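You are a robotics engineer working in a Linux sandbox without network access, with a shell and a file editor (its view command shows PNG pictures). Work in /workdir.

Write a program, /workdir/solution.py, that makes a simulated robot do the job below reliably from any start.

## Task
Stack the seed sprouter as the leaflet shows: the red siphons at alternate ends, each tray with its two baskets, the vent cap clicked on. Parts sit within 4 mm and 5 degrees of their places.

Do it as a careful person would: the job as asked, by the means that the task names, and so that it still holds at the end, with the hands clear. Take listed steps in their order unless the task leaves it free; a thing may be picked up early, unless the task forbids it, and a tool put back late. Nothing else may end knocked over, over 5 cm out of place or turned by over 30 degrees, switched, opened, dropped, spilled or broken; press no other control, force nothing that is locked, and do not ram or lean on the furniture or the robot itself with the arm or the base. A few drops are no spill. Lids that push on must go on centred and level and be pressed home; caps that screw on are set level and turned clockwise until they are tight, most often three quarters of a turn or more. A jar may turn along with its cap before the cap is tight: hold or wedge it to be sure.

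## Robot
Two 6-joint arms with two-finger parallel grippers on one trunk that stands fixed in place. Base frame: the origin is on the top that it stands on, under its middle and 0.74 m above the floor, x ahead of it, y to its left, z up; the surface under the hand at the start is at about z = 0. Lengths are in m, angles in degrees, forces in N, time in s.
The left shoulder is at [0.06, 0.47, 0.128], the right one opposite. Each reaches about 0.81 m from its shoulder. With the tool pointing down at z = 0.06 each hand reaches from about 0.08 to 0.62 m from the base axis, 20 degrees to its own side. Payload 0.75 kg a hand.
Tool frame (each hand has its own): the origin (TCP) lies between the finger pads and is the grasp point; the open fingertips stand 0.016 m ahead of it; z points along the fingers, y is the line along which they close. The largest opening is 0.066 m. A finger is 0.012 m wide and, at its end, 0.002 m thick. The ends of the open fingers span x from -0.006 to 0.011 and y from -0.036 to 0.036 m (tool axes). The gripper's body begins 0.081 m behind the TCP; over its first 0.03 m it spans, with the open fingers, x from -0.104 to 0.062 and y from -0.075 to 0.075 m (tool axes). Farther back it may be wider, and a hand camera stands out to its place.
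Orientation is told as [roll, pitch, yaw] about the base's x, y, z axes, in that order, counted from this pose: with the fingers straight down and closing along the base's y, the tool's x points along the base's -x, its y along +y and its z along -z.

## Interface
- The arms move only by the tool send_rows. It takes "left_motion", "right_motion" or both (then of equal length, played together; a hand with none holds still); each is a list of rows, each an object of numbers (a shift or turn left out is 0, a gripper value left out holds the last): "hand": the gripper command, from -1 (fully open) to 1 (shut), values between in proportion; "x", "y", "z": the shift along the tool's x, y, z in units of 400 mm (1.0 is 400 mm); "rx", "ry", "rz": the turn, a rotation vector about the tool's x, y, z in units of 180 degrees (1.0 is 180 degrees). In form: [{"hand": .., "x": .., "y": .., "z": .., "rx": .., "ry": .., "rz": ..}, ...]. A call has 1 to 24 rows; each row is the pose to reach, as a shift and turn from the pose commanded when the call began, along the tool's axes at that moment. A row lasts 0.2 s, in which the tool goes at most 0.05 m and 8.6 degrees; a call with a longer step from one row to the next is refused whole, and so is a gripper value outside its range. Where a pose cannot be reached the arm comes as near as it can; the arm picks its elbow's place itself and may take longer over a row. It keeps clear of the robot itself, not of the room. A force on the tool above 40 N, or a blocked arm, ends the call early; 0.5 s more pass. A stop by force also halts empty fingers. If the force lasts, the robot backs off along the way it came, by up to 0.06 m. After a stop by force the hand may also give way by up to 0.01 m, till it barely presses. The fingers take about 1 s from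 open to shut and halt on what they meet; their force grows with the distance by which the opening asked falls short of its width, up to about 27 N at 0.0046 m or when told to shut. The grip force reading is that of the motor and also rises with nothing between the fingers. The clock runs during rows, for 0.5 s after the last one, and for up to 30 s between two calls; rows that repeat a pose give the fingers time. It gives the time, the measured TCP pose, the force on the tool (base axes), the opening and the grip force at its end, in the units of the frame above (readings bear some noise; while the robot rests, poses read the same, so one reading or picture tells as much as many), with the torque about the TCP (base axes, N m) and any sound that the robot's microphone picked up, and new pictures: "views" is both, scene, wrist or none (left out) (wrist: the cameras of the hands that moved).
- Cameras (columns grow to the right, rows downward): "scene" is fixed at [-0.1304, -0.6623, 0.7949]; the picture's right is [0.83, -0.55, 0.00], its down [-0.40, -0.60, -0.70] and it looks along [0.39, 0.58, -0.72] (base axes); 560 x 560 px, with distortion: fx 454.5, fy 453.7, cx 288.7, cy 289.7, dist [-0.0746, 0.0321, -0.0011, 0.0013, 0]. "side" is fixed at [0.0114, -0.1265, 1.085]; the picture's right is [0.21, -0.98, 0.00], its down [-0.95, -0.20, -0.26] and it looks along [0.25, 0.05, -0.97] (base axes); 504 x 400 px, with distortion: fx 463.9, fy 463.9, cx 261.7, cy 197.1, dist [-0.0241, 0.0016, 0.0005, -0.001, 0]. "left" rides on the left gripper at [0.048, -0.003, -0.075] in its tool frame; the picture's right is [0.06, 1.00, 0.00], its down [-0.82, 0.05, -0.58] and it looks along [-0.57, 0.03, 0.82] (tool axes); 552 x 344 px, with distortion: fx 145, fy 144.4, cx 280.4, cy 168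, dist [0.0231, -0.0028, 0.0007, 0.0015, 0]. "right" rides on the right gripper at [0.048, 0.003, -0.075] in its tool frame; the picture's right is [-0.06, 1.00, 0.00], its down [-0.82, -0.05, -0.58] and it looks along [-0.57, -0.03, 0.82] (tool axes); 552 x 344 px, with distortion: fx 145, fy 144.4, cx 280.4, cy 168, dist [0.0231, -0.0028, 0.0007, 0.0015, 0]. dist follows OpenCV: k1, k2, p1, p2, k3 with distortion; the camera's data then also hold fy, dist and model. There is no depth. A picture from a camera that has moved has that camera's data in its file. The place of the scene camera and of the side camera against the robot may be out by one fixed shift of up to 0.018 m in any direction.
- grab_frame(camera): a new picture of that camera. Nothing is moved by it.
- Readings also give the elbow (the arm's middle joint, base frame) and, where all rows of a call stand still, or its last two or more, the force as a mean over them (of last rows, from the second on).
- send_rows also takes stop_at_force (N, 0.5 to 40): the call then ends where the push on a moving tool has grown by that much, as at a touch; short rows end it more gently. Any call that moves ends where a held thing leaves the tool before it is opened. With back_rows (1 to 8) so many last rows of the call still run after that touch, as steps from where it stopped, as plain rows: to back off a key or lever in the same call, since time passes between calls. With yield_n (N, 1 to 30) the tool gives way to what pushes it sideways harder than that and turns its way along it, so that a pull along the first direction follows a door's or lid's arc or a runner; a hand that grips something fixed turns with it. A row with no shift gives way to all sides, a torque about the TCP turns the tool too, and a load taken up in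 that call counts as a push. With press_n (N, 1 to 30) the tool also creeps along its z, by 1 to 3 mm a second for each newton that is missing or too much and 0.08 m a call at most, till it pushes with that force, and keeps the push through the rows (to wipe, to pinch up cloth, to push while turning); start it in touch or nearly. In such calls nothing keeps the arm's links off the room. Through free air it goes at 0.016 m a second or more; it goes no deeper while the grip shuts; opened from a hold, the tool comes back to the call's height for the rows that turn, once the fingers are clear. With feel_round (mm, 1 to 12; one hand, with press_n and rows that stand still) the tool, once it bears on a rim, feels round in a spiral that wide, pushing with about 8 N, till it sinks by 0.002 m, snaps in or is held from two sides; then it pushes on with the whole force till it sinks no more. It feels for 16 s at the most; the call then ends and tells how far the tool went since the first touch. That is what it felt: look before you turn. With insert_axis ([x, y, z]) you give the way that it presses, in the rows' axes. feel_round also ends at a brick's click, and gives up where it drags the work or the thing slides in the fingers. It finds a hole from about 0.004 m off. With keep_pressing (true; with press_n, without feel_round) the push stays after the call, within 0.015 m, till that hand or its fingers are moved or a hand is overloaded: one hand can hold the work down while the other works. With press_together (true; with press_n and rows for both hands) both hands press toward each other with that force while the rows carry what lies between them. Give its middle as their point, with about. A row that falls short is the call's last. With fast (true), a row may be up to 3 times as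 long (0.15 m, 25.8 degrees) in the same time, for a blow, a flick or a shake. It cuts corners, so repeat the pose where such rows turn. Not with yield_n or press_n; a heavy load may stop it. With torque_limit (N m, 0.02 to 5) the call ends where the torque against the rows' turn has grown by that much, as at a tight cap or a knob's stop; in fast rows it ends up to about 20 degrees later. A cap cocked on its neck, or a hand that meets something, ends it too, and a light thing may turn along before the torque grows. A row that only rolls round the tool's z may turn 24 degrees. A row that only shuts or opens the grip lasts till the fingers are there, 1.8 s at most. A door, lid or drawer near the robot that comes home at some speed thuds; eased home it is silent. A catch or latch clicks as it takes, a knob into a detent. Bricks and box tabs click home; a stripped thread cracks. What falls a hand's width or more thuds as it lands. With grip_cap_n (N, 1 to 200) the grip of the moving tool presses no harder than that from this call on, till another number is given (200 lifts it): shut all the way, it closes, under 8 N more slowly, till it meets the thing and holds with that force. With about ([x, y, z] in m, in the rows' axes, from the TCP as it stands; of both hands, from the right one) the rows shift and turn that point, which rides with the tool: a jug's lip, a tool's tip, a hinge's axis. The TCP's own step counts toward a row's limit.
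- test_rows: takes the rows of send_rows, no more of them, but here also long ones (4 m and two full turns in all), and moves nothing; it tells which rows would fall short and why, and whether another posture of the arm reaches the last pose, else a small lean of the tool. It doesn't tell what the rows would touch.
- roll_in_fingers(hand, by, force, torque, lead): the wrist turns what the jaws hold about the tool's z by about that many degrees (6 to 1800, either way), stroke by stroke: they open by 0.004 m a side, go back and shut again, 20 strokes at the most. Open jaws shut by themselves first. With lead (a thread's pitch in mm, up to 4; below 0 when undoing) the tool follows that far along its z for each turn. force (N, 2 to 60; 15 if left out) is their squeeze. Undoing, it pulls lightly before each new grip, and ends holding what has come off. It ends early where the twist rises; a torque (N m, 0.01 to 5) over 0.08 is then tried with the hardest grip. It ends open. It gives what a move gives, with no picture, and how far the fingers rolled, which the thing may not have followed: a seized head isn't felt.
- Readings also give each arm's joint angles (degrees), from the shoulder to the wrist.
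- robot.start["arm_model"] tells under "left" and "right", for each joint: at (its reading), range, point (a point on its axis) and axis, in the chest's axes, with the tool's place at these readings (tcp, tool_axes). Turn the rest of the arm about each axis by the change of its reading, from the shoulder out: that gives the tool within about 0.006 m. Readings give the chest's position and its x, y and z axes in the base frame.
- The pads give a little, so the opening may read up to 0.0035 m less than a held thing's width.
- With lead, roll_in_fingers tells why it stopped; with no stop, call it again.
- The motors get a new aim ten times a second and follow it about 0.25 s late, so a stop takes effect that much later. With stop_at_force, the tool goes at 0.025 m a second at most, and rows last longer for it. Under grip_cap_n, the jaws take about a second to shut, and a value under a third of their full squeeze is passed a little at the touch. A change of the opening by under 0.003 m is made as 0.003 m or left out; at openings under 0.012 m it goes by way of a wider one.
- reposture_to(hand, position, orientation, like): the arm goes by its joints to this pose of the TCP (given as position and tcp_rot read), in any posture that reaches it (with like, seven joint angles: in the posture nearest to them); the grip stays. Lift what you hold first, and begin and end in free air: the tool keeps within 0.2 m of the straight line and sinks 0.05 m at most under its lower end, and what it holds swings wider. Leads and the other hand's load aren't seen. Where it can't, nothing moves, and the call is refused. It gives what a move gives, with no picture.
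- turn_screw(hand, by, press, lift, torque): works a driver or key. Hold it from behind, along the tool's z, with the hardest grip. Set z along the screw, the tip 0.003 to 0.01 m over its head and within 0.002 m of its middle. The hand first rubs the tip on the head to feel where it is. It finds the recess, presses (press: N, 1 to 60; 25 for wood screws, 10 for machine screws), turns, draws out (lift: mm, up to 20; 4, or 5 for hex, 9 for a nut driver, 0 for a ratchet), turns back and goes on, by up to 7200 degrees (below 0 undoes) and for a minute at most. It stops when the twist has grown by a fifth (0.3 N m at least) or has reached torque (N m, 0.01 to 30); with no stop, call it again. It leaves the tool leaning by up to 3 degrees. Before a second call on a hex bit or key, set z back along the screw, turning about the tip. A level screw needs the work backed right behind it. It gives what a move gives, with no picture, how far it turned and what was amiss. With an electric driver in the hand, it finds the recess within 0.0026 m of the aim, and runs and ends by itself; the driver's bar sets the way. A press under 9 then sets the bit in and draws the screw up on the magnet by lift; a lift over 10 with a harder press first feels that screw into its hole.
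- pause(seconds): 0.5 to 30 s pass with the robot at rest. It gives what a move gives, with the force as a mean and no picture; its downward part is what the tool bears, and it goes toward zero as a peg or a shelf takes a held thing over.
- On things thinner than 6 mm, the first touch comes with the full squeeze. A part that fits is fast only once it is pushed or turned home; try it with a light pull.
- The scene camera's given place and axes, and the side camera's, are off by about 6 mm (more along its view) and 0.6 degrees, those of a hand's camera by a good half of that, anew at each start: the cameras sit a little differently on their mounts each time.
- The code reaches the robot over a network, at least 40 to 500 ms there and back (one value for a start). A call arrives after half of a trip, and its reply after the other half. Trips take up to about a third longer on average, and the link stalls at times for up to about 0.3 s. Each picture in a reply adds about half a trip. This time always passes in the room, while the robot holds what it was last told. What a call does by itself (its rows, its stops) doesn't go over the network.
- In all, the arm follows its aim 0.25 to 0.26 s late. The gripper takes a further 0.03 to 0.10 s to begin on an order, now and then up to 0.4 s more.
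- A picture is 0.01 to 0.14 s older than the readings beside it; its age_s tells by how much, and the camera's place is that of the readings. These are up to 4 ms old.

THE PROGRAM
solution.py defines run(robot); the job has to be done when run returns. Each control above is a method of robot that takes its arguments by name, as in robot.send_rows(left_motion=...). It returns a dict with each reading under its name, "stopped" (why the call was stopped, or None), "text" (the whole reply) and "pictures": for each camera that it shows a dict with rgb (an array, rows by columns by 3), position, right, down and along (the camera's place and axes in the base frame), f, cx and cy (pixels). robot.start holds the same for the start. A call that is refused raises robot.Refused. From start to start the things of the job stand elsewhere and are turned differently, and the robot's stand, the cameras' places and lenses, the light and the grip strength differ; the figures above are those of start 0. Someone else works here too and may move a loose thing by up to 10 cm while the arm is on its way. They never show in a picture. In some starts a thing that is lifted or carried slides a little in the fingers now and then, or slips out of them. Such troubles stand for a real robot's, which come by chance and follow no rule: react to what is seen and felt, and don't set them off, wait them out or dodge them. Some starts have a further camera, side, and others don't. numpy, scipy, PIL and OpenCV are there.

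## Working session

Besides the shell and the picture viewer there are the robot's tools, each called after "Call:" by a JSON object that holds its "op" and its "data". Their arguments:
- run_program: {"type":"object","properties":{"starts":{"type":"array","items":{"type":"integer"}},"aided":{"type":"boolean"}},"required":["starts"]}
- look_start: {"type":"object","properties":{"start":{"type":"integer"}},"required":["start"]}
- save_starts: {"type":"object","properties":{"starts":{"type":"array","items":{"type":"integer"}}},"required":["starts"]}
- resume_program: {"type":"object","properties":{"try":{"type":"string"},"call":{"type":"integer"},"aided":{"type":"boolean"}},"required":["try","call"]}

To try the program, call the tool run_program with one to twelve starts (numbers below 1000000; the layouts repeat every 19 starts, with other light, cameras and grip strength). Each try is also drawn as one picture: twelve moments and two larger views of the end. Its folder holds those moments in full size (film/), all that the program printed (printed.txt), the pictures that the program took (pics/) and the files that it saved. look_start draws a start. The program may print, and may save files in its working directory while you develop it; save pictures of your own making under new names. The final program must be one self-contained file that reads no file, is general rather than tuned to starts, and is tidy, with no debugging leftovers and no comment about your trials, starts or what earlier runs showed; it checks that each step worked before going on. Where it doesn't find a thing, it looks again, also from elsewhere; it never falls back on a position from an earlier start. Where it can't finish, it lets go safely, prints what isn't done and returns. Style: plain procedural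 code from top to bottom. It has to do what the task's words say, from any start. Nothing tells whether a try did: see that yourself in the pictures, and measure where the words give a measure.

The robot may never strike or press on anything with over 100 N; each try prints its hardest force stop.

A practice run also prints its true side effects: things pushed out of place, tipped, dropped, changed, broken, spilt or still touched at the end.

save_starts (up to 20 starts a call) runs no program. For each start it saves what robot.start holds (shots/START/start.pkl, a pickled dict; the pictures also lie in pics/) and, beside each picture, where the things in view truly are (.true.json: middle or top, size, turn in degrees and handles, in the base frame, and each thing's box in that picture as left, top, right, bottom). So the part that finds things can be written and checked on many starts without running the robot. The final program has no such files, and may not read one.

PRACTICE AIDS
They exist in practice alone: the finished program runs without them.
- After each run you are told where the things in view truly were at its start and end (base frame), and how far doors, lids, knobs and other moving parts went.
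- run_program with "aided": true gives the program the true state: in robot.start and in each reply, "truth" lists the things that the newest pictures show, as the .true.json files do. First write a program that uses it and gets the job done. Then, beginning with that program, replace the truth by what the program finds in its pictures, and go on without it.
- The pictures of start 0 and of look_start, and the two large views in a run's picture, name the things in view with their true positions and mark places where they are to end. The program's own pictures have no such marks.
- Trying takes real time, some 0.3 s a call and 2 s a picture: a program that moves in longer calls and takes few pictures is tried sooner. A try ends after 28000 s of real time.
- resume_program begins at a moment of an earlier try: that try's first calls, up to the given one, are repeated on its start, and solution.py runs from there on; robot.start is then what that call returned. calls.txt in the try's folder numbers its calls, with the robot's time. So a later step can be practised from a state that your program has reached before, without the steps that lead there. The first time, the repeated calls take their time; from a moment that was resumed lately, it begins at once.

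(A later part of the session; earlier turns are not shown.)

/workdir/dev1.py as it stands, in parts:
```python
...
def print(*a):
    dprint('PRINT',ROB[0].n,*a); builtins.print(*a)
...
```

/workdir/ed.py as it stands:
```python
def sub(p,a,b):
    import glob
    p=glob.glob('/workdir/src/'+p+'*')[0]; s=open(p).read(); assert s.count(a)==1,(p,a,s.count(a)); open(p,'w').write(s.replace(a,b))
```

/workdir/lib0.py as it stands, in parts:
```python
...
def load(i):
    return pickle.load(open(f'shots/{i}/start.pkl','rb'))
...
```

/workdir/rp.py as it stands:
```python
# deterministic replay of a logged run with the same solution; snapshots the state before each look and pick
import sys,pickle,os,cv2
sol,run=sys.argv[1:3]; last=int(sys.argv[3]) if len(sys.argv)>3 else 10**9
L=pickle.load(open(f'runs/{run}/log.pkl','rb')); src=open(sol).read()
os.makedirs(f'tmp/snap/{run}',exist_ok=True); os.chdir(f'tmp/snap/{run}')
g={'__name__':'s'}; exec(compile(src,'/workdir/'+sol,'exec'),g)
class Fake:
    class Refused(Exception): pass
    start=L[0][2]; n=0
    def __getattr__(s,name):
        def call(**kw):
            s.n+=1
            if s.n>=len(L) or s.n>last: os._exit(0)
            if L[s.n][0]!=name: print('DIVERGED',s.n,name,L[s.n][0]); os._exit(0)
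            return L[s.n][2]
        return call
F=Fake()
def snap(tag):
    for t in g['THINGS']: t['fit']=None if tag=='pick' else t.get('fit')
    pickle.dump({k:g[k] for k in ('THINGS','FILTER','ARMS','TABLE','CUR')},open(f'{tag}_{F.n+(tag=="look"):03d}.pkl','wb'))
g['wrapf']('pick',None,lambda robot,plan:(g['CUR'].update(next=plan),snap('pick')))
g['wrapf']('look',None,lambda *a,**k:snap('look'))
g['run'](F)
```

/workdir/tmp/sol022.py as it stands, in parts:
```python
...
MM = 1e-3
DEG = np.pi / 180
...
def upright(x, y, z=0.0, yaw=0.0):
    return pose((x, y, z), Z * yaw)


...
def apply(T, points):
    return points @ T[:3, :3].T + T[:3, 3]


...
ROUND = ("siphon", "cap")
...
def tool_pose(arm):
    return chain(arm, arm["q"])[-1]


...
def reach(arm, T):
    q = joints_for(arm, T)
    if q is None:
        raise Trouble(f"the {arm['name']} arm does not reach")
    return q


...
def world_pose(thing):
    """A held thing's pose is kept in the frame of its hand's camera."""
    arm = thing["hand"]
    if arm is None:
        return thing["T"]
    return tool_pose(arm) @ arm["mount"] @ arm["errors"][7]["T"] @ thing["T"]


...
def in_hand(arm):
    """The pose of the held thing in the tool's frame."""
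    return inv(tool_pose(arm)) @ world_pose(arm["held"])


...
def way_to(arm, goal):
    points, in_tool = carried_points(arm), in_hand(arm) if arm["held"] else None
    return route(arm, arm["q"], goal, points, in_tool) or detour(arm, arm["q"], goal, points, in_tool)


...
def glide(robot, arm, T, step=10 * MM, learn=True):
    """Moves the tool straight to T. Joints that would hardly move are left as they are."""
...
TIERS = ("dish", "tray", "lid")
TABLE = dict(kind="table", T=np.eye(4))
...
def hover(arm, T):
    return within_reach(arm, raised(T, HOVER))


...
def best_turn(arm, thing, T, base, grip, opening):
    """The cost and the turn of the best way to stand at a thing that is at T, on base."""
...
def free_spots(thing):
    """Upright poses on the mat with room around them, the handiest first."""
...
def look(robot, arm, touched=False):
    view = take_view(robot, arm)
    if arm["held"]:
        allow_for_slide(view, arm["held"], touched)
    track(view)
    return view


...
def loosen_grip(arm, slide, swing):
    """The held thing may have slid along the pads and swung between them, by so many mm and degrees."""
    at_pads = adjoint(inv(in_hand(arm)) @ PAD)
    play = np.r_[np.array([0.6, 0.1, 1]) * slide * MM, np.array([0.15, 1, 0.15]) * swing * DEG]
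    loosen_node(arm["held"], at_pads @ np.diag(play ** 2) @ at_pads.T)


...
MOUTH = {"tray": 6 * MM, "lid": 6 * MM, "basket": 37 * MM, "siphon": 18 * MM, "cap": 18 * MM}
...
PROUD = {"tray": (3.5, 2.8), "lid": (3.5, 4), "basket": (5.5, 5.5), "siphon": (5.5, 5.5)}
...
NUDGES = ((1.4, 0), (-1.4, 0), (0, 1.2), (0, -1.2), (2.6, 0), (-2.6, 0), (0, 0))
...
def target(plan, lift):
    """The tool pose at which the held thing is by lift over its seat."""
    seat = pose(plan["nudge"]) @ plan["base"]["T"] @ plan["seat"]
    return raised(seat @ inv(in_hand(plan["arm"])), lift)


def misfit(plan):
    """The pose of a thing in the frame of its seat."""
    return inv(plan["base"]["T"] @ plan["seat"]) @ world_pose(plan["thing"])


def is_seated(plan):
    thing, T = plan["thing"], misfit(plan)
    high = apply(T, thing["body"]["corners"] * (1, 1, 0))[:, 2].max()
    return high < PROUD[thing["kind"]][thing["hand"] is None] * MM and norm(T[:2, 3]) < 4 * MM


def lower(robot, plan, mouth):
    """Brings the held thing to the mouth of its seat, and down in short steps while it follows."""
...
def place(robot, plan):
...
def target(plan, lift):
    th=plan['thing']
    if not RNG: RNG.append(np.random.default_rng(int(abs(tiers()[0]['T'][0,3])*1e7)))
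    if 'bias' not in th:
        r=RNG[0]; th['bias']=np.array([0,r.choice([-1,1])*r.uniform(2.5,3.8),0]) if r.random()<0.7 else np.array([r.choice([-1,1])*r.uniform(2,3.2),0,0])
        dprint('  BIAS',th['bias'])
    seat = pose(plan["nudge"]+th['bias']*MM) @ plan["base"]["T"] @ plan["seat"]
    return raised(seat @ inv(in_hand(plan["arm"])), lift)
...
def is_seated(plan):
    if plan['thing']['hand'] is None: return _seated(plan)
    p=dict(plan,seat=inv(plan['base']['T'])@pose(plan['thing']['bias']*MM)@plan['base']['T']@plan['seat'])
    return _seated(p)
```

Call:
{"op": "run_program", "data": {"starts": [58,61,17,7,71,72], "aided": true}}

```text
start 58: the program ran to its end; ended at 517 s after 355 calls; force stops 0; side effects: none; picture: runs/022_start58/film.png
truly, at the start (base frame, m): sprouter dish middle [0.287, 0.059, 0.026], turned -86.0 degrees; sprouter tray middle [0.061, 0.228, 0.023], turned 1.0 degrees; siphon cap middle [0.077, 0.055, 0.015], turned -165.0 degrees; green seed basket middle [0.441, 0.353, 0.015], turned 114.0 degrees; green seed basket middle [0.399, 0.193, 0.015], turned -174.0 degrees; sprouter tray middle [0.069, -0.216, 0.023], turned 59.0 degrees; siphon cap middle [0.169, 0.138, 0.015], turned -90.0 degrees; orange seed basket middle [0.532, 0.079, 0.015], turned 38.0 degrees; orange seed basket middle [0.419, -0.008, 0.015], turned 29.0 degrees; sprouter tray middle [0.249, 0.285, 0.023], turned -90.0 degrees; siphon cap middle [0.084, -0.014, 0.015], turned 115.0 degrees; purple seed basket middle [0.444, -0.145, 0.015], turned -33.0 degrees; purple seed basket middle [0.45, -0.283, 0.015], turned -17.0 degrees; sprouter lid middle [0.321, -0.166, 0.014], turned 86.0 degrees; vent cap middle [0.206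, -0.101, 0.011], turned 1.0 degrees; sprouter leaflet middle [0.604, -0.24, 0.133], turned -90.0 degrees
truly, at the end (base frame, m): sprouter dish middle [0.287, 0.058, 0.026], turned -86.0 degrees; sprouter tray middle [0.29, 0.057, 0.152], turned -86.0 degrees; siphon cap middle [0.077, 0.055, 0.015], turned -165.0 degrees; green seed basket middle [0.441, 0.353, 0.015], turned 114.0 degrees; green seed basket middle [0.399, 0.193, 0.015], turned -174.0 degrees; sprouter tray middle [0.289, 0.057, 0.111], turned 94.0 degrees; siphon cap middle [0.169, 0.138, 0.015], turned -90.0 degrees; orange seed basket middle [0.532, 0.079, 0.015], turned 38.0 degrees; orange seed basket middle [0.419, -0.008, 0.015], turned 29.0 degrees; sprouter tray middle [0.288, 0.058, 0.07], turned -86.0 degrees; siphon cap middle [0.084, -0.014, 0.015], turned 115.0 degrees; purple seed basket middle [0.444, -0.145, 0.015], turned -33.0 degrees; purple seed basket middle [0.45, -0.283, 0.015], turned -17.0 degrees; sprouter lid middle [0.29, 0.056, 0.184], turned 94.0 degrees; vent cap middle [0.206, -0.101, 0.011], turned 1.0 degrees
the tray is not where it was; trying again
the lid does not go home; trying again
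the lid does not go home; trying again
The sprouter is stacked.

start 61: the program ran to its end; ended at 420 s after 285 calls; force stops 0; side effects: wj tier1 is still touched; picture: runs/022_start61/film.png
truly, at the start (base frame, m): sprouter dish middle [0.264, -0.009, 0.026], turned -85.0 degrees; sprouter tray middle [0.142, 0.226, 0.023], turned -96.0 degrees; siphon cap middle [0.158, 0.082, 0.015], turned -68.0 degrees; green seed basket middle [0.442, 0.319, 0.015], turned -96.0 degrees; green seed basket middle [0.578, 0.128, 0.015], turned -135.0 degrees; sprouter tray middle [0.045, -0.219, 0.023], turned 12.0 degrees; siphon cap middle [0.169, 0.027, 0.015], turned 105.0 degrees; orange seed basket middle [0.378, 0.041, 0.015], turned 174.0 degrees; orange seed basket middle [0.407, -0.063, 0.015], turned -176.0 degrees; sprouter tray middle [0.297, 0.238, 0.023], turned -76.0 degrees; siphon cap middle [0.099, -0.001, 0.015], turned -11.0 degrees; purple seed basket middle [0.373, -0.179, 0.015], turned 7.0 degrees; purple seed basket middle [0.42, -0.293, 0.015], turned -10.0 degrees; sprouter lid middle [0.288, -0.378, 0.014], turned 118.0 degrees; vent cap middle [0.123, -0.088, 0.011], turned -56.0 degrees; sprouter leaflet middle [0.583, -0.263, 0.133], turned -93.0 degrees
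truly, at the end (base frame, m): sprouter dish middle [0.264, -0.009, 0.026], turned -85.0 degrees; sprouter tray middle [0.142, 0.226, 0.023], turned -96.0 degrees; siphon cap middle [0.158, 0.082, 0.015], turned -68.0 degrees; green seed basket middle [0.442, 0.319, 0.015], turned -96.0 degrees; green seed basket middle [0.578, 0.128, 0.015], turned -135.0 degrees; sprouter tray middle [0.263, -0.003, 0.197], turned 94.0 degrees; siphon cap middle [0.169, 0.027, 0.015], turned 105.0 degrees; orange seed basket middle [0.378, 0.041, 0.015], turned 174.0 degrees; orange seed basket middle [0.407, -0.063, 0.015], turned -176.0 degrees; sprouter tray middle [0.264, -0.008, 0.07], turned -85.0 degrees; siphon cap middle [0.099, -0.001, 0.015], turned -11.0 degrees; purple seed basket middle [0.373, -0.179, 0.015], turned 7.0 degrees; purple seed basket middle [0.42, -0.293, 0.015], turned -10.0 degrees; sprouter lid middle [0.288, -0.378, 0.014], turned 118.0 degrees; vent cap middle [0.123, -0.088, 0.011], turned -56.0 degrees; sprouter leaflet middle [0.583, -0.263, 0.133], turned -93.0 degrees
the tray does not go home; trying again
there is no room for the tray; trying again
there is no room for the tray; trying again
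there is no room for the tray; trying again
there is no room for the tray; trying again
there is no room for the tray; trying again
there is no room for the tray; trying again
there is no room for the tray
there is no room for the tray
there is no room for the tray
Not stacked: tray, tray, lid

start 17: the program ran to its end; ended at 471 s after 292 calls; force stops 0; side effects: none; picture: runs/022_start17/film.png
truly, at the start (base frame, m): sprouter dish middle [0.282, 0.023, 0.026], turned -85.0 degrees; sprouter tray middle [0.139, 0.251, 0.023], turned -31.0 degrees; siphon cap middle [0.118, 0.095, 0.015], turned -129.0 degrees; green seed basket middle [0.55, 0.312, 0.015], turned 59.0 degrees; green seed basket middle [0.533, 0.153, 0.015], turned -105.0 degrees; sprouter tray middle [0.13, -0.206, 0.023], turned -147.0 degrees; siphon cap middle [0.092, -0.084, 0.015], turned 131.0 degrees; orange seed basket middle [0.424, 0.117, 0.015], turned 10.0 degrees; orange seed basket middle [0.425, -0.012, 0.015], turned -23.0 degrees; sprouter tray middle [0.33, 0.291, 0.023], turned -88.0 degrees; siphon cap middle [0.162, 0.099, 0.015], turned -104.0 degrees; purple seed basket middle [0.451, -0.148, 0.015], turned 8.0 degrees; purple seed basket middle [0.415, -0.378, 0.015], turned 151.0 degrees; sprouter lid middle [0.306, -0.204, 0.014], turned -100.0 degrees; vent cap middle [0.098, -0.032, 0.011], turned 145.0 degrees; sprouter leaflet middle [0.604, -0.24, 0.133], turned -90.0 degrees
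truly, at the end (base frame, m): sprouter dish middle [0.282, 0.023, 0.026], turned -85.0 degrees; sprouter tray middle [0.281, 0.023, 0.152], turned -85.0 degrees; siphon cap middle [0.118, 0.095, 0.015], turned -129.0 degrees; green seed basket middle [0.55, 0.312, 0.015], turned 59.0 degrees; green seed basket middle [0.533, 0.153, 0.015], turned -105.0 degrees; sprouter tray middle [0.281, 0.023, 0.111], turned 95.0 degrees; siphon cap middle [0.092, -0.084, 0.015], turned 131.0 degrees; orange seed basket middle [0.424, 0.117, 0.015], turned 10.0 degrees; orange seed basket middle [0.425, -0.012, 0.015], turned -23.0 degrees; sprouter tray middle [0.281, 0.024, 0.07], turned -85.0 degrees; siphon cap middle [0.162, 0.099, 0.015], turned -104.0 degrees; purple seed basket middle [0.451, -0.148, 0.015], turned 8.0 degrees; purple seed basket middle [0.415, -0.378, 0.015], turned 151.0 degrees; sprouter lid middle [0.281, 0.022, 0.184], turned 94.0 degrees; vent cap middle [0.098, -0.032, 0.011], turned 145.0 degrees; sprouter leaflet middle [0.604, -0.24, 0.133], turned -90.0 degrees
the tray is not where it was; trying again
The sprouter is stacked.

start 7: the program ran to its end; ended at 611 s after 350 calls; force stops 0; side effects: none; picture: runs/022_start7/film.png
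truly, at the start (base frame, m): sprouter dish middle [0.346, -0.022, 0.026], turned -102.0 degrees; sprouter tray middle [0.174, 0.173, 0.023], turned 180.0 degrees; siphon cap middle [0.202, 0.077, 0.015], turned -18.0 degrees; green seed basket middle [0.599, 0.18, 0.015], turned 171.0 degrees; green seed basket middle [0.507, 0.186, 0.015], turned 15.0 degrees; sprouter tray middle [0.178, -0.27, 0.023], turned 65.0 degrees; siphon cap middle [0.166, -0.085, 0.015], turned -144.0 degrees; orange seed basket middle [0.522, 0.064, 0.015], turned -39.0 degrees; orange seed basket middle [0.469, -0.068, 0.015], turned 2.0 degrees; sprouter tray middle [0.376, 0.218, 0.023], turned -81.0 degrees; siphon cap middle [0.114, -0.099, 0.015], turned -137.0 degrees; purple seed basket middle [0.494, -0.185, 0.015], turned 85.0 degrees; purple seed basket middle [0.494, -0.309, 0.015], turned 25.0 degrees; sprouter lid middle [0.358, -0.262, 0.014], turned -73.0 degrees; vent cap middle [0.213, -0.011, 0.011], turned -43.0 degrees; sprouter leaflet middle [0.654, -0.29, 0.133], turned -90.0 degrees
truly, at the end (base frame, m): sprouter dish middle [0.346, -0.022, 0.026], turned -102.0 degrees; sprouter tray middle [0.346, -0.022, 0.07], turned -102.0 degrees; siphon cap middle [0.202, 0.077, 0.015], turned -18.0 degrees; green seed basket middle [0.599, 0.18, 0.015], turned 171.0 degrees; green seed basket middle [0.507, 0.186, 0.015], turned 15.0 degrees; sprouter tray middle [0.347, -0.021, 0.111], turned 78.0 degrees; siphon cap middle [0.166, -0.085, 0.015], turned -144.0 degrees; orange seed basket middle [0.522, 0.064, 0.015], turned -39.0 degrees; orange seed basket middle [0.469, -0.068, 0.015], turned 2.0 degrees; sprouter tray middle [0.348, -0.021, 0.152], turned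 -102.0 degrees; siphon cap middle [0.114, -0.099, 0.015], turned -137.0 degrees; purple seed basket middle [0.494, -0.185, 0.015], turned 85.0 degrees; purple seed basket middle [0.494, -0.309, 0.015], turned 25.0 degrees; sprouter lid middle [0.348, -0.02, 0.184], turned -102.0 degrees; vent cap middle [0.213, -0.011, 0.011], turned -43.0 degrees
the lid does not go home; trying again
The sprouter is stacked.

start 71: the program ran to its end; ended at 486 s after 324 calls; force stops 0; side effects: none; picture: runs/022_start71/film.png
truly, at the start (base frame, m): sprouter dish middle [0.272, -0.082, 0.026], turned -93.0 degrees; sprouter tray middle [0.135, 0.122, 0.023], turned -17.0 degrees; siphon cap middle [0.135, -0.042, 0.015], turned 69.0 degrees; green seed basket middle [0.479, 0.226, 0.015], turned 151.0 degrees; green seed basket middle [0.42, 0.105, 0.015], turned -12.0 degrees; sprouter tray middle [0.203, -0.307, 0.023], turned -83.0 degrees; siphon cap middle [0.168, -0.084, 0.015], turned -173.0 degrees; orange seed basket middle [0.411, -0.005, 0.015], turned -103.0 degrees; orange seed basket middle [0.402, -0.131, 0.015], turned 4.0 degrees; sprouter tray middle [0.296, 0.148, 0.023], turned -88.0 degrees; siphon cap middle [0.161, -0.178, 0.015], turned 148.0 degrees; purple seed basket middle [0.42, -0.245, 0.015], turned -1.0 degrees; purple seed basket middle [0.327, -0.46, 0.015], turned -123.0 degrees; sprouter lid middle [0.327, -0.29, 0.014], turned -90.0 degrees; vent cap middle [0.073, -0.225, 0.011], turned 180.0 degrees; sprouter leaflet middle [0.58, -0.359, 0.133], turned -92.0 degrees
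truly, at the end (base frame, m): sprouter dish middle [0.272, -0.082, 0.026], turned -93.0 degrees; sprouter tray middle [0.272, -0.08, 0.152], turned -93.0 degrees; siphon cap middle [0.135, -0.042, 0.015], turned 69.0 degrees; green seed basket middle [0.479, 0.226, 0.015], turned 151.0 degrees; green seed basket middle [0.42, 0.105, 0.015], turned -12.0 degrees; sprouter tray middle [0.271, -0.08, 0.111], turned 87.0 degrees; siphon cap middle [0.168, -0.084, 0.015], turned -173.0 degrees; orange seed basket middle [0.411, -0.005, 0.015], turned -103.0 degrees; orange seed basket middle [0.402, -0.131, 0.015], turned 4.0 degrees; sprouter tray middle [0.272, -0.081, 0.07], turned -93.0 degrees; siphon cap middle [0.161, -0.178, 0.015], turned 148.0 degrees; purple seed basket middle [0.42, -0.245, 0.015], turned -1.0 degrees; purple seed basket middle [0.327, -0.46, 0.015], turned -123.0 degrees; sprouter lid middle [0.272, -0.081, 0.184], turned -93.0 degrees; vent cap middle [0.073, -0.225, 0.011], turned 180.0 degrees; sprouter leaflet middle [0.58, -0.359, 0.133], turned -92.0 degrees
the lid does not go home; trying again
The sprouter is stacked.

start 72: the program ran to its end; ended at 622 s after 361 calls; force stops 0; side effects: none; picture: runs/022_start72/film.png
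truly, at the start (base frame, m): sprouter dish middle [0.311, -0.027, 0.026], turned -96.0 degrees; sprouter tray middle [0.255, 0.2, 0.023], turned -90.0 degrees; siphon cap middle [0.122, 0.098, 0.015], turned 173.0 degrees; green seed basket middle [0.483, 0.374, 0.015], turned -17.0 degrees; green seed basket middle [0.565, 0.186, 0.015], turned -71.0 degrees; sprouter tray middle [0.246, -0.255, 0.023], turned -75.0 degrees; siphon cap middle [0.169, 0.085, 0.015], turned 118.0 degrees; orange seed basket middle [0.457, 0.003, 0.015], turned -20.0 degrees; orange seed basket middle [0.463, -0.093, 0.015], turned -95.0 degrees; sprouter tray middle [0.407, 0.203, 0.023], turned -91.0 degrees; siphon cap middle [0.176, 0.007, 0.015], turned -142.0 degrees; purple seed basket middle [0.496, -0.19, 0.015], turned 6.0 degrees; purple seed basket middle [0.498, -0.343, 0.015], turned -1.0 degrees; sprouter lid middle [0.377, -0.24, 0.014], turned -90.0 degrees; vent cap middle [0.157, -0.078, 0.011], turned 177.0 degrees; sprouter leaflet middle [0.645, -0.292, 0.133], turned -91.0 degrees
truly, at the end (base frame, m): sprouter dish middle [0.311, -0.027, 0.026], turned -96.0 degrees; sprouter tray middle [0.313, -0.027, 0.152], turned -96.0 degrees; siphon cap middle [0.122, 0.098, 0.015], turned 173.0 degrees; green seed basket middle [0.483, 0.374, 0.015], turned -17.0 degrees; green seed basket middle [0.565, 0.186, 0.015], turned -71.0 degrees; sprouter tray middle [0.312, -0.028, 0.111], turned 84.0 degrees; siphon cap middle [0.169, 0.085, 0.015], turned 118.0 degrees; orange seed basket middle [0.457, 0.003, 0.015], turned -20.0 degrees; orange seed basket middle [0.463, -0.093, 0.015], turned -95.0 degrees; sprouter tray middle [0.312, -0.028, 0.07], turned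 -96.0 degrees; siphon cap middle [0.176, 0.007, 0.015], turned -142.0 degrees; purple seed basket middle [0.496, -0.19, 0.015], turned 6.0 degrees; purple seed basket middle [0.498, -0.343, 0.015], turned -1.0 degrees; sprouter lid middle [0.314, -0.027, 0.184], turned 85.0 degrees; vent cap middle [0.157, -0.078, 0.011], turned 177.0 degrees
the lid does not go home; trying again
The sprouter is stacked.
```

```bash
cd /workdir; f(){ grep -v "settle\|grip\|   dip" runs/022_start$1/dbg.txt | awk '/PICK/{p=1} /PLACE/{p=0} !(p&&/look/)' | sed 's/thing [^ ]* base [^ ]* //; s/ d\[[^]]*\]//; s/SLID\[[^]]*\]/SLID/; s/yaw [^ ]* //' | awk '/LOWER/{print; getline; next} {print}'; }; f 61 | head -90
```

```text
SURVEY [('orange basket', 15, 0), ('green basket', 9, 0), ('green basket', 6, 0), ('purple basket', 14, 0), ('orange basket', 16, 0), ('siphon', 8, 0), ('siphon', 10, 0), ('siphon', 6, 0), ('purple basket', 7, 0), ('lid', 6, 0), ('leaflet', 0, 0), ('tray', 12, 0), ('dish', 18, 0), ('vent cap', 10, 0), ('tray', 4, 0), ('tray', 4, 0), ('foot', 0, 0), ('pole', 0, 0), ('turret', 0, 0), ('turret', 0, 0)]
PICK tray [0.297, 0.242, -0.0] left 90 0 cost 0.0 call 40 t 53.9
  PLACE on dish call 53
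  BIAS [ 0.   -2.96  0.  ]
   look 55 rel[  2.4  28.3  57.0 |  0.2   0.4   0.1] TRUE [0.293, -0.007] tilt 0 z [0.104, 0.151]
  LOWER nudge [0. 0. 0.]
   look 66 rel[  3.9  -1.3   1.7 |  0.1  -0.2  -0.2] TRUE [0.263, -0.011] tilt 2 z [0.047, 0.098]
   look 69 rel[  4.0  -0.9   1.5 |  0.3  -0.3  -0.3]  TRUE [0.263, -0.011] tilt 2 z [0.047, 0.098]
   look 72 rel[  3.5  -1.0   1.5 |  0.6  -1.5  -0.3]  TRUE [0.263, -0.011] tilt 2 z [0.047, 0.098]
   front left True
  DONE tray False
PICK tray [0.262, -0.007, 0.048] left 90 0 cost 0.0 call 72 t 113.3
  PLACE on dish call 82
   look 84 rel[  2.1  29.7  59.8 |  0.1  -0.0   0.0] TRUE [0.294, -0.007] tilt 0 z [0.107, 0.154]
  LOWER nudge [0.35 1.79 0.  ]
   look 90 rel[  0.5   0.3  -0.8 | -0.1   0.5   0.2] TRUE [0.264, -0.009] tilt 0 z [0.047, 0.094]
   look 93 rel[  0.8   0.2  -1.1 |  0.3   0.6   0.3]  TRUE [0.264, -0.009] tilt 0 z [0.047, 0.093]
   look 96 rel[  0.5   0.0  -0.9 |  0.3   0.1   0.2]  TRUE [0.264, -0.009] tilt 0 z [0.047, 0.093]
   front left True
  DONE tray True
PICK tray [0.044, -0.212, -0.0] right 90 0 cost 0.0 call 96 t 141.4
  PLACE on tray call 108
  BIAS [0.   3.45 0.  ]
   look 110 rel[  2.5  29.8  58.1 |  0.4   0.1  -0.0] TRUE [0.233, -0.005] tilt 1 z [0.146, 0.194]
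  LOWER nudge [0. 0. 0.]
   look 117 rel[  1.9   0.4   0.8 |  0.1   0.1   0.1] TRUE [0.263, -0.004] tilt 2 z [0.088, 0.139]
   look 120 rel[  5.1   0.7   1.2 | -0.0  -1.7   0.2]  TRUE [0.263, -0.004] tilt 2 z [0.088, 0.139]
   look 124 rel[  5.4   0.4   1.3 | -0.6  -2.0   0.3]  TRUE [0.263, -0.004] tilt 2 z [0.088, 0.139]
   front right True
  DONE tray False
PICK tray [0.262, 0.001, 0.089] right 90 0 cost 0.0 call 124 t 188.8
  PLACE on tray call 138
   look 140 rel[  3.1  29.2  57.4 |  0.2   0.3   0.6] TRUE [0.234, -0.005] tilt 1 z [0.146, 0.194]
  LOWER nudge [ 0.38 -2.    0.  ]
   look 149 rel[  2.1  -1.4   1.6 | -0.1  -0.9  -0.2] SLID TRUE [0.265, -0.004] tilt 2 z [0.088, 0.139]
   look 152 rel[  4.9  -1.2   1.2 | -0.2  -1.8  -0.2]  TRUE [0.264, -0.004] tilt 2 z [0.088, 0.139]
   look 156 rel[  5.1  -1.5   1.3 | -0.6  -2.0  -0.2]  TRUE [0.264, -0.004] tilt 2 z [0.088, 0.139]
   front right True
  DONE tray False
PICK tray [0.264, 0.001, 0.089] right 90 0 cost 0.0 call 156 t 236.1
  PLACE on tray call 167
   look 169 rel[ -1.1  28.6  60.0 | -0.0   0.1  -0.1] TRUE [0.235, -0.009] tilt 0 z [0.149, 0.196]
  LOWER nudge [-0.21 -4.    0.  ]
   look 177 rel[ -1.7  -0.1  -1.1 |  0.5   0.4  -0.0] TRUE [0.264, -0.007] tilt 0 z [0.088, 0.135]
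   look 179 rel[ -1.7   0.3  15.4 |  0.4   0.2  -0.1] TRUE [0.264, -0.007] tilt 1 z [0.103, 0.151]
  LOWER nudge [-1.4 -0.1  0. ]
   look 184 rel[  4.1   1.1   2.2 |  0.0   0.1   0.0] TRUE [0.262, -0.002] tilt 1 z [0.091, 0.139]
   look 187 rel[  7.0   0.8   1.6 | -0.2  -1.3   0.5]  TRUE [0.263, -0.002] tilt 2 z [0.088, 0.139]
   look 191 rel[  6.6   0.3   1.6 | -0.7  -1.7   0.5]  TRUE [0.263, -0.002] tilt 2 z [0.088, 0.139]
   front right True
  DONE tray False
PICK tray [0.262, 0.002, 0.089] right 90 0 cost 0.0 call 191 t 285.8
  PLACE on tray call 206
   look 208 rel[  1.0  30.8  59.7 | -0.0   0.1   0.1] TRUE [0.232, -0.006] tilt 0 z [0.148, 0.196]
  LOWER nudge [-1.03 -2.1   0.  ]
   look 216 rel[  2.5  -0.2   2.0 | -0.1  -1.6  -0.3] SLID TRUE [0.263, -0.003] tilt 2 z [0.088, 0.139]
   look 218 rel[  1.6   0.0  16.0 | -0.1  -0.5   0.1] TRUE [0.263, -0.004] tilt 0 z [0.105, 0.151]
  LOWER nudge [-1.02 -3.3   0.  ]
   look 227 rel[  1.4   0.3   1.9 | -0.0  -1.6  -0.1] SLID TRUE [0.263, -0.005] tilt 2 z [0.088, 0.139]
   look 229 rel[  0.4   0.2  14.8 | -0.1  -0.1  -0.1] TRUE [0.263, -0.005] tilt 1 z [0.102, 0.151]
  LOWER nudge [-0.95 -4.5   0.  ]
   look 243 rel[  0.8   0.1   1.7 | -0.1  -1.6   0.1] SLID TRUE [0.263, -0.005] tilt 2 z [0.088, 0.139]
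   look 245 rel[ -0.3  -0.3  15.3 | -0.4  -0.3   0.0] TRUE [0.263, -0.005] tilt 1 z [0.103, 0.151]
  LOWER nudge [-0.93 -5.7   0.  ]
   look 250 rel[ -2.2   0.7  -0.7 |  0.1   0.5  -0.1] TRUE [0.263, -0.007] tilt 0 z [0.088, 0.135]
   look 252 rel[ -4.0   0.8  16.4 | -0.2   0.8  -0.1] TRUE [0.262, -0.009] tilt 1 z [0.104, 0.154]
  LOWER nudge [-0.09  1.2   0.  ]
   look 257 rel[  5.3  -0.3   2.0 | -0.0  -1.6  -0.2] SLID TRUE [0.263, -0.001] tilt 2 z [0.088, 0.139]
   look 259 rel[  3.8  -0.5  14.7 | -0.0   0.1  -0.1] TRUE [0.263, -0.001] tilt 1 z [0.102, 0.151]
  LOWER nudge [-0.02 -0.    0.  ]
   look 266 rel[  5.0  -0.7   2.1 |  0.1  -1.5   0.1] SLID TRUE [0.264, -0.001] tilt 2 z [0.088, 0.139]
   look 268 rel[  5.3  -1.4  16.7 | -0.2   0.4  -0.1] SLID TRUE [0.264, 0.0] tilt 1 z [0.105, 0.153]
  LOWER nudge [ 0.17 -1.19  0.  ]
   look 273 rel[  3.8  -1.1   2.1 |  0.1  -1.5  -0.3] SLID TRUE [0.264, -0.002] tilt 2 z [0.088, 0.139]
   look 275 rel[  2.0  -0.2  18.2 | -0.0  -0.6  -0.3] TRUE [0.263, -0.003] tilt 0 z [0.107, 0.153]
PRINT 275 the tray does not go home; trying again
PRINT 277 there is no room for the tray; trying again
PRINT 278 there is no room for the tray; trying again
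PRINT 279 there is no room for the tray; trying again
PRINT 280 there is no room for the tray; trying again
PRINT 281 there is no room for the tray; trying again
PRINT 282 there is no room for the tray; trying again
PRINT 283 there is no room for the tray
PRINT 284 there is no room for the tray
PRINT 285 there is no room for the tray
PRINT 285 Not stacked: tray, tray, lid
END t 419.7 calls 285 cpu 81.590941805
```

```bash
cd /workdir; f(){ grep -v "settle\|grip\|   dip" runs/022_start$1/dbg.txt | awk '/PICK/{p=1} /PLACE/{p=0} !(p&&/look/)' | sed 's/thing [^ ]* base [^ ]* //; s/ d\[[^]]*\]//; s/SLID\[[^]]*\]/SLID/; s/yaw [^ ]* //' | awk '/LOWER/{print; getline; next} {print}'; }; f 71 | awk '/PICK lid/{p=1} p' | head -60
```

```text
PICK lid [0.328, -0.284, 0.0] right 120 0 cost 0.1 call 190 t 276.6
  PLACE on tray call 200
  BIAS [-2.92  0.    0.  ]
   look 203 rel[ 15.2 -27.7  59.6 | -0.1  -0.4   0.1] TRUE [0.241, -0.092] tilt 0 z [0.229, 0.257]
  LOWER nudge [0. 0. 0.]
   look 208 rel[  0.6  -2.1   3.8 | -0.5  -0.1   0.2] TRUE [0.268, -0.079] tilt 1 z [0.173, 0.202]
   look 210 rel[  1.0  -2.7  15.5 | -1.7  -0.3  -0.0] TRUE [0.268, -0.079] tilt 1 z [0.184, 0.214]
  LOWER nudge [-1.26 -0.61  0.  ]
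   look 222 rel[  1.6  -3.0   3.0 | -1.0  -0.1   0.3] TRUE [0.267, -0.079] tilt 3 z [0.171, 0.202]
   look 224 rel[  1.9  -3.1  13.9 | -2.8  -0.7  -0.1] TRUE [0.267, -0.079] tilt 3 z [0.181, 0.213]
  LOWER nudge [1.25 0.62 0.  ]
   look 231 rel[ -1.5  -1.2   5.1 | -0.2  -0.1  -0.1] TRUE [0.269, -0.076] tilt 0 z [0.175, 0.202]
   look 233 rel[ -0.9  -1.2  14.0 | -0.4  -0.3   0.0] TRUE [0.269, -0.076] tilt 0 z [0.183, 0.211]
  LOWER nudge [ 0.54 -1.07  0.  ]
   look 238 rel[  0.4  -2.4   4.8 | -0.4  -0.1  -0.1] TRUE [0.268, -0.077] tilt 1 z [0.174, 0.202]
   look 240 rel[  1.0  -2.8  14.8 | -1.1  -0.3  -0.5] TRUE [0.268, -0.077] tilt 1 z [0.184, 0.212]
  LOWER nudge [-0.54  1.07  0.  ]
   look 245 rel[ -2.8  -2.9   5.2 | -0.4  -0.2   0.2] TRUE [0.267, -0.073] tilt 0 z [0.175, 0.202]
   look 247 rel[ -3.6  -2.4  18.7 | -0.3   0.0   0.3] TRUE [0.268, -0.073] tilt 0 z [0.188, 0.216]
  LOWER nudge [-2.31 -1.19  0.  ]
   look 252 rel[  0.6  -5.2   4.7 | -0.5  -0.1   0.1] TRUE [0.265, -0.077] tilt 1 z [0.174, 0.202]
   look 254 rel[  0.6  -5.0  15.3 | -0.9  -0.5  -0.3] TRUE [0.265, -0.077] tilt 1 z [0.184, 0.213]
  LOWER nudge [2.31 1.2  0.  ]
   look 263 rel[ -2.8   0.3   2.6 | -0.4   0.6   0.3] TRUE [0.271, -0.074] tilt 2 z [0.17, 0.202]
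   look 265 rel[ -3.6   1.3  14.9 |  0.0   0.5   0.1] TRUE [0.272, -0.073] tilt 1 z [0.183, 0.213]
PRINT 265 the lid does not go home; trying again
   detour 38
  PLACE on table call 267
   detour 38
   look 271 rel[ -2.5   1.5  61.3 | -0.0  -0.4  -0.3] TRUE [0.124, 0.111] tilt 1 z [0.058, 0.088]
  LOWER nudge [0. 0. 0.]
   look 285 rel[ -1.5   2.7   0.7 |  0.2   0.1  -0.2] TRUE [0.124, 0.113] tilt 1 z [0.0, 0.028]
  DONE lid False
PICK lid [0.127, 0.121, 0.0] left 0 24 cost 3.6 call 287 t 418.5
  PLACE on tray call 303
   look 305 rel[ 12.8  21.3  70.1 | -0.0  -0.7   0.3] TRUE [0.251, -0.066] tilt 1 z [0.237, 0.267]
  LOWER nudge [0. 0. 0.]
   look 315 rel[ -0.1   1.9   1.6 | -0.2  -0.1   0.2] TRUE [0.27, -0.081] tilt 0 z [0.17, 0.197]
   look 318 rel[  0.2   0.0   2.1 | -1.3   0.2   0.3]  TRUE [0.272, -0.081] tilt 0 z [0.17, 0.197]
   look 321 rel[  0.2  -0.2   1.2 | -0.6   0.2   0.6]  TRUE [0.272, -0.081] tilt 0 z [0.17, 0.197]
   front left True
  DONE lid True
PRINT 324 The sprouter is stacked.
END t 486.2 calls 324 cpu 73.725608113
```

```bash
cd /workdir; cat > y6.py <<'EOF'
import glob,pickle,sys,numpy as np
np.set_printoptions(precision=1,suppress=True,linewidth=200)
import re
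for kind in ('lid','tray'):
  E=[];n=0;bad=0
  for d in sorted(glob.glob('runs/01[5-9]_start*')+glob.glob('runs/020_start*')):
    R={r['n']:r for r in pickle.load(open(d+'/rec.pkl','rb'))}
    L=open(d+'/dbg.txt').read().split('\n'); cur=None; k=0
    for i,l in enumerate(L):
        if l.startswith('PICK'): cur=l.split(); k=0
        if 'PLACE on' in l: base=l.split()[2]; k=0
        if 'LOWER' in l: k+=1
        if cur and cur[1]==kind and l.strip().startswith('dip') and base!='table' and k==1:
            m=re.match(r'\s+look (\d+)',L[i+1])
            if not m: continue
            r=R[int(m.group(1))]; t=r['true']
            if not t: continue
            S=r['B']@r['seat']; zs=S[2,3]
            perched=t['foot_top_z'][1]-(zs+(0.027 if kind=='lid' else 0.046))>0.003
            e=r['rel']; hi=(e[2]+abs(e[3])*0.046+abs(e[4])*0.088)*1e3
            n+=1; bad+=perched
            if r['btrue']:
                true=(np.array(t['centre'][:2])-r['btrue']['centre'][:2])*1e3; est=(r['T'][:2,3]-S[:2,3])*1e3
                E.append(np.r_[true-est,cur[5]=='right'])
            if perched or hi>3.5: print(kind,d[5:],cur[5:8],'PERCHED' if perched else 'seated ',t['tilt'],'hi %.1f'%hi,'bsup',r['bsup'], (true,est) if r['btrue'] else '')
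  E=np.array(E); print(kind,n,bad,'err mean',E[:,:2].mean(0),'sd',E[:,:2].std(0),'right',E[E[:,2]>0,:2].mean(0),E[E[:,2]>0,:2].std(0),(E[:,2]>0).sum(),'left',E[E[:,2]==0,:2].mean(0),E[E[:,2]==0,:2].std(0))
EOF
python y6.py
```

```text
lid 015_start0 ['right', '120', '-8'] PERCHED 1 hi 3.7 bsup None (array([-1.,  1.]), array([ 0.9, -0.4]))
lid 015_start17 ['right', '0', '-16'] PERCHED 2 hi 4.1 bsup None (array([0., 3.]), array([ 0.6, -0.3]))
lid 015_start17 ['left', '60', '-8'] PERCHED 2 hi 6.8 bsup None (array([ 3., -1.]), array([ 1.8, -0.5]))
lid 015_start17 ['left', '60', '-8'] seated  1 hi 3.7 bsup None (array([ 1., -1.]), array([0. , 0.4]))
lid 015_start17 ['left', '60', '-8'] PERCHED 1 hi 3.8 bsup None (array([ 1., -1.]), array([ 0.2, -0.1]))
lid 015_start5 ['right', '120', '-8'] seated  0 hi 3.6 bsup None (array([ 1., -1.]), array([-0.7,  1.4]))
lid 015_start5 ['right', '120', '-8'] PERCHED 1 hi 5.1 bsup None (array([ 1., -1.]), array([-0.8,  1. ]))
lid 016_start10 ['right', '150', '16'] PERCHED 1 hi 5.7 bsup 0.9999999999999999 (array([ 3., -1.]), array([1.5, 1.3]))
lid 016_start4 ['right', '120', '-8'] PERCHED 1 hi 2.3 bsup 1.0 (array([1., 1.]), array([0.1, 0.3]))
lid 016_start6 ['right', '90', '-16'] PERCHED 2 hi 5.6 bsup None (array([ 2., -3.]), array([-0.6, -1.1]))
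lid 016_start9 ['right', '120', '-16'] PERCHED 0 hi 4.6 bsup None (array([1., 1.]), array([-0.6,  0.2]))
lid 017_start15 ['right', '120', '-8'] PERCHED 2 hi 4.4 bsup None (array([ 1., -3.]), array([-0.7, -1.1]))
lid 017_start19 ['right', '120', '-8'] PERCHED 1 hi 5.2 bsup None (array([4., 1.]), array([0.5, 0.5]))
lid 018_start53 ['right', '120', '-8'] PERCHED 0 hi 5.3 bsup None (array([4., 3.]), array([0.6, 0.6]))
lid 019_start57 ['right', '120', '-8'] PERCHED 3 hi 4.5 bsup 0.9999999999999999 (array([-3.,  1.]), array([-2.1,  0.7]))
lid 019_start58 ['right', '0', '-24'] PERCHED 0 hi 6.1 bsup None (array([4., 2.]), array([0.7, 1.2]))
lid 019_start60 ['right', '120', '-16'] PERCHED 3 hi 5.3 bsup 0.9999999999999999 (array([-2.,  1.]), array([-0.9,  0.5]))
lid 019_start61 ['right', '120', '-8'] PERCHED 1 hi 4.7 bsup None (array([1., 4.]), array([0.7, 1.3]))
lid 019_start62 ['right', '120', '-8'] PERCHED 1 hi 5.2 bsup None (array([3., 1.]), array([ 0.3, -0.6]))
lid 020_start58 ['right', '0', '-24'] PERCHED 2 hi 1.3 bsup None (array([ 1., -1.]), array([-0.6, -0.4]))
lid 020_start64 ['right', '150', '16'] PERCHED 1 hi 2.5 bsup None (array([-1., -1.]), array([-0.1,  0.1]))
lid 020_start65 ['right', '120', '-16'] PERCHED 1 hi 4.6 bsup None (array([3., 2.]), array([0.2, 0.6]))
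lid 020_start66 ['right', '120', '-16'] PERCHED 1 hi 4.9 bsup None (array([2., 4.]), array([0.1, 2. ]))
lid 020_start67 ['right', '0', '-16'] PERCHED 2 hi 4.8 bsup None (array([ 1., -3.]), array([-0.2, -1.5]))
lid 48 22 err mean [ 0.8 -0.2] sd [1.3 1.4] right [ 0.8 -0.2] [1.4 1.5] 42 left [ 1.  -0.3] [0.4 0.7]
tray 015_start17 ['left', '-90', '0'] PERCHED 1 hi 3.1 bsup 1.0 (array([ 0., -1.]), array([-0. , -0.9]))
tray 015_start5 ['right', '90', '0'] PERCHED 2 hi 3.9 bsup 0.9999999999999999 (array([ 0., -2.]), array([-0.6, -0.3]))
tray 016_start10 ['right', '-90', '8'] PERCHED 2 hi 4.9 bsup 1.0 (array([ 0., -3.]), array([-0.2, -2.4]))
tray 016_start3 ['left', '-90', '0'] PERCHED 0 hi 2.0 bsup 0.8727751839825212 (array([-1.,  1.]), array([ 0.5, -0.8]))
tray 016_start4 ['left', '90', '0'] PERCHED 1 hi 1.5 bsup 1.0 (array([0., 1.]), array([-0.5,  0.4]))
tray 016_start4 ['right', '90', '0'] PERCHED 2 hi 4.6 bsup None (array([0., 3.]), array([0.7, 1.9]))
tray 016_start6 ['left', '-90', '0'] PERCHED 0 hi 2.7 bsup 0.9999999999999999 (array([1., 2.]), array([0.7, 0.1]))
tray 016_start6 ['right', '90', '0'] PERCHED 1 hi 4.5 bsup None (array([ 2., -3.]), array([ 0. , -0.2]))
tray 016_start7 ['left', '90', '8'] PERCHED 0 hi 3.7 bsup 0.8229622142961452 (array([ 1., -2.]), array([ 1.4, -2. ]))
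tray 016_start8 ['right', '90', '0'] PERCHED 3 hi 5.5 bsup 0.5126916739509046 (array([-2.,  0.]), array([-0.6, -0.2]))
tray 016_start9 ['right', '-90', '-8'] PERCHED 0 hi 5.0 bsup None (array([4., 1.]), array([0.7, 0.1]))
tray 017_start18 ['left', '-90', '0'] PERCHED 2 hi 3.8 bsup 0.9999999999999999 (array([1., 3.]), array([0.5, 0.9]))
tray 017_start18 ['left', '-90', '-8'] PERCHED 2 hi 5.2 bsup None (array([-1.,  3.]), array([-0.3,  1.8]))
tray 017_start19 ['left', '-90', '0'] PERCHED 1 hi 4.3 bsup 0.9999999999999999 (array([-2., -1.]), array([-0.5, -0.6]))
tray 017_start24 ['left', '-90', '0'] PERCHED 1 hi 1.3 bsup 0.9011512379751203 (array([-1.,  1.]), array([-0.2, -0.4]))
tray 018_start53 ['right', '90', '0'] PERCHED 1 hi 5.1 bsup None (array([2., 2.]), array([0.8, 0.5]))
tray 018_start56 ['left', '-90', '-16'] PERCHED 2 hi 4.6 bsup None (array([0., 3.]), array([0.7, 1.2]))
tray 019_start57 ['left', '90', '0'] PERCHED 1 hi 0.5 bsup 0.9999999999999999 (array([ 1., -1.]), array([ 0.6, -1.2]))
tray 019_start57 ['left', '-90', '0'] PERCHED 2 hi 5.1 bsup None (array([ 0., -4.]), array([-1.4, -4. ]))
tray 019_start58 ['left', '-90', '0'] PERCHED 1 hi 0.9 bsup 0.9999999999999999 (array([0., 0.]), array([ 0.4, -1.8]))
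tray 019_start59 ['left', '-90', '0'] PERCHED 2 hi 2.4 bsup 1.0 (array([-1.,  2.]), array([-0.5,  1.2]))
tray 019_start61 ['right', '90', '0'] PERCHED 2 hi 1.5 bsup None (array([1., 4.]), array([0.4, 0.7]))
tray 019_start61 ['right', '90', '0'] PERCHED 2 hi 4.4 bsup None (array([0., 3.]), array([-0.3,  0.9]))
tray 019_start62 ['right', '90', '0'] PERCHED 1 hi 3.0 bsup None (array([1., 2.]), array([-0.7,  0.4]))
tray 019_start63 ['left', '-90', '0'] PERCHED 1 hi 2.3 bsup 0.8814284825117102 (array([-1.,  2.]), array([-0.2, -0.7]))
tray 020_start58 ['left', '-90', '0'] PERCHED 2 hi 3.0 bsup 1.0 (array([-1.,  2.]), array([-0.,  0.]))
tray 020_start58 ['right', '90', '-8'] PERCHED 2 hi -0.0 bsup None (array([ 1., -1.]), array([-0.6,  0.3]))
tray 020_start58 ['left', '90', '0'] PERCHED 2 hi 1.4 bsup 1.0 (array([ 1., -1.]), array([ 0.4, -0.4]))
tray 020_start64 ['left', '90', '8'] seated  0 hi 6.2 bsup 0.9737898204148829 (array([-1.,  1.]), array([-0.3,  0.6]))
tray 020_start70 ['left', '-90', '0'] PERCHED 1 hi 3.1 bsup None (array([-1., -1.]), array([ 1.2, -0.8]))
tray 128 29 err mean [-0.   0.2] sd [1. 1.] right [ 0.  -0.2] [1.1 1.2] 45 left [-0.1  0.4] [0.9 0.8]
```

```bash
cd /workdir; export OMP_NUM_THREADS=1; (python rp.py tmp/sol022.py 022_start61 276 > /dev/null 2>&1 &) ; python - <<'EOF'
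from ed import sub
sub('p8','''    return high < PROUD[thing["kind"]][thing["hand"] is None] * MM and norm(T[:2, 3]) < 4 * MM
''','''    held, let_go = np.array(PROUD[thing["kind"]]) * MM
    if thing["hand"]:
        return high < held and norm(T[:2, 3]) < 4 * MM + norm(plan["nudge"])
    return high < let_go and norm(T[:2, 3]) < 4 * MM
'''.replace('let_go','free'))
sub('p8','''        glide(robot, arm, target(plan, lift), 5 * MM, learn=False)
    look(robot, arm, touched=True)
''','''        glide(robot, arm, target(plan, lift), 5 * MM, learn=False)
    if plan["thing"]["kind"] in TIERS:
        loosen_grip(arm, 0.5, 1.5)
    look(robot, arm, touched=True)
''')
sub('p8','''    """Lowers the held thing until it is home. If it is caught, it is tried a little to one side."""
    arm, thing = plan["arm"], plan["thing"]
    mouth = MOUTH[thing["kind"]]
    for ahead, left in NUDGES:
        arm["snapped"] = False
        lower(robot, plan, mouth)
        if arm["snapped"] if thing["kind"] == "cap" else is_seated(plan):
            return
        lean = (world_pose(thing) - plan["base"]["T"])[:3, 2] * (1, 1, 0)
        if thing["kind"] in ROUND or norm(lean) < 1.5 * DEG:
            # Ahead is the hand's forward way; for a basket it is away from the divider.
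            outward = plan["base"]["T"][:2, :2] @ plan["seat"][:2, 3]
            x, y = outward if thing["kind"] == "basket" else -tool_pose(arm)[:2, 0]
            plan["nudge"] = apply(upright(0, 0, 0, np.arctan2(y, x)), np.array([ahead, left, 0]) * MM)
        else:
            plan["nudge"] = plan["nudge"] + lean / norm(lean) * 1.2 * MM
''','''    """Lowers the held thing until it is home. If it is caught, it is tried a little to one side.

    A tier that stays on the rim is left there: once it is let go, the cameras see better what is amiss.
    """
    arm, thing, kind = plan["arm"], plan["thing"], plan["thing"]["kind"]
    mouth = MOUTH[kind]
    for attempt, (ahead, left) in enumerate(NUDGES):
        arm["snapped"] = False
        lower(robot, plan, mouth)
        if arm["snapped"] if kind == "cap" else is_seated(plan):
            return
        lean = (world_pose(thing) - plan["base"]["T"])[:3, 2] * (1, 1, 0)
        if kind in TIERS and misfit(plan)[2, 3] < mouth + 3 * MM and (norm(lean) < 1 * DEG or attempt > 1):
            return
        if kind in TIERS or kind == "basket" and norm(lean) > 1.5 * DEG:
            plan["nudge"] = plan["nudge"] + lean / norm(lean) * 1.2 * MM
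        else:
            # Ahead is the hand's forward way; for a basket it is away from the divider.
            outward = plan["base"]["T"][:2, :2] @ plan["seat"][:2, 3]
            x, y = outward if kind == "basket" else -tool_pose(arm)[:2, 0]
            plan["nudge"] = apply(upright(0, 0, 0, np.arctan2(y, x)), np.array([ahead, left, 0]) * MM)
''')
sub('p8','''    """Sets the held thing down on a free spot."""
    arm, thing = plan["arm"], plan["thing"]
    for spot in free_spots(thing):
        cost, turn = best_turn(arm, thing, spot, TABLE, inv(in_hand(arm)), plan["opening"])
        spot = spot @ upright(0, 0, 0, turn)
        if cost < 3 and way_to(arm, reach(arm, hover(arm, spot @ inv(in_hand(arm))))):
            place(robot, dict(plan, base=TABLE, seat=spot, nudge=np.zeros(3)))
            return
''','''    """Sets the held thing down on a free spot, or else where it was taken from."""
    arm, thing = plan["arm"], plan["thing"]
    spots = list(free_spots(thing))
    for limit, places in ((3, spots), (np.inf, [thing["home"]] + spots)):
        for spot in places:
            cost, turn = best_turn(arm, thing, spot, TABLE, inv(in_hand(arm)), plan["opening"])
            spot = spot @ upright(0, 0, 0, turn)
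            if cost < limit and way_to(arm, reach(arm, hover(arm, spot @ inv(in_hand(arm))))):
                place(robot, dict(plan, base=TABLE, seat=spot, nudge=np.zeros(3)))
                return
''')
sub('p8','''    # While it still stands, its height tells''','''    if thing["base"] is TABLE:
        thing["home"] = thing["T"]
    # While it still stands, its height tells''')
EOF
sleep 100; ls tmp/snap/022_start61 | tail -3
```

```text
pick_124.pkl
pick_156.pkl
pick_191.pkl
```

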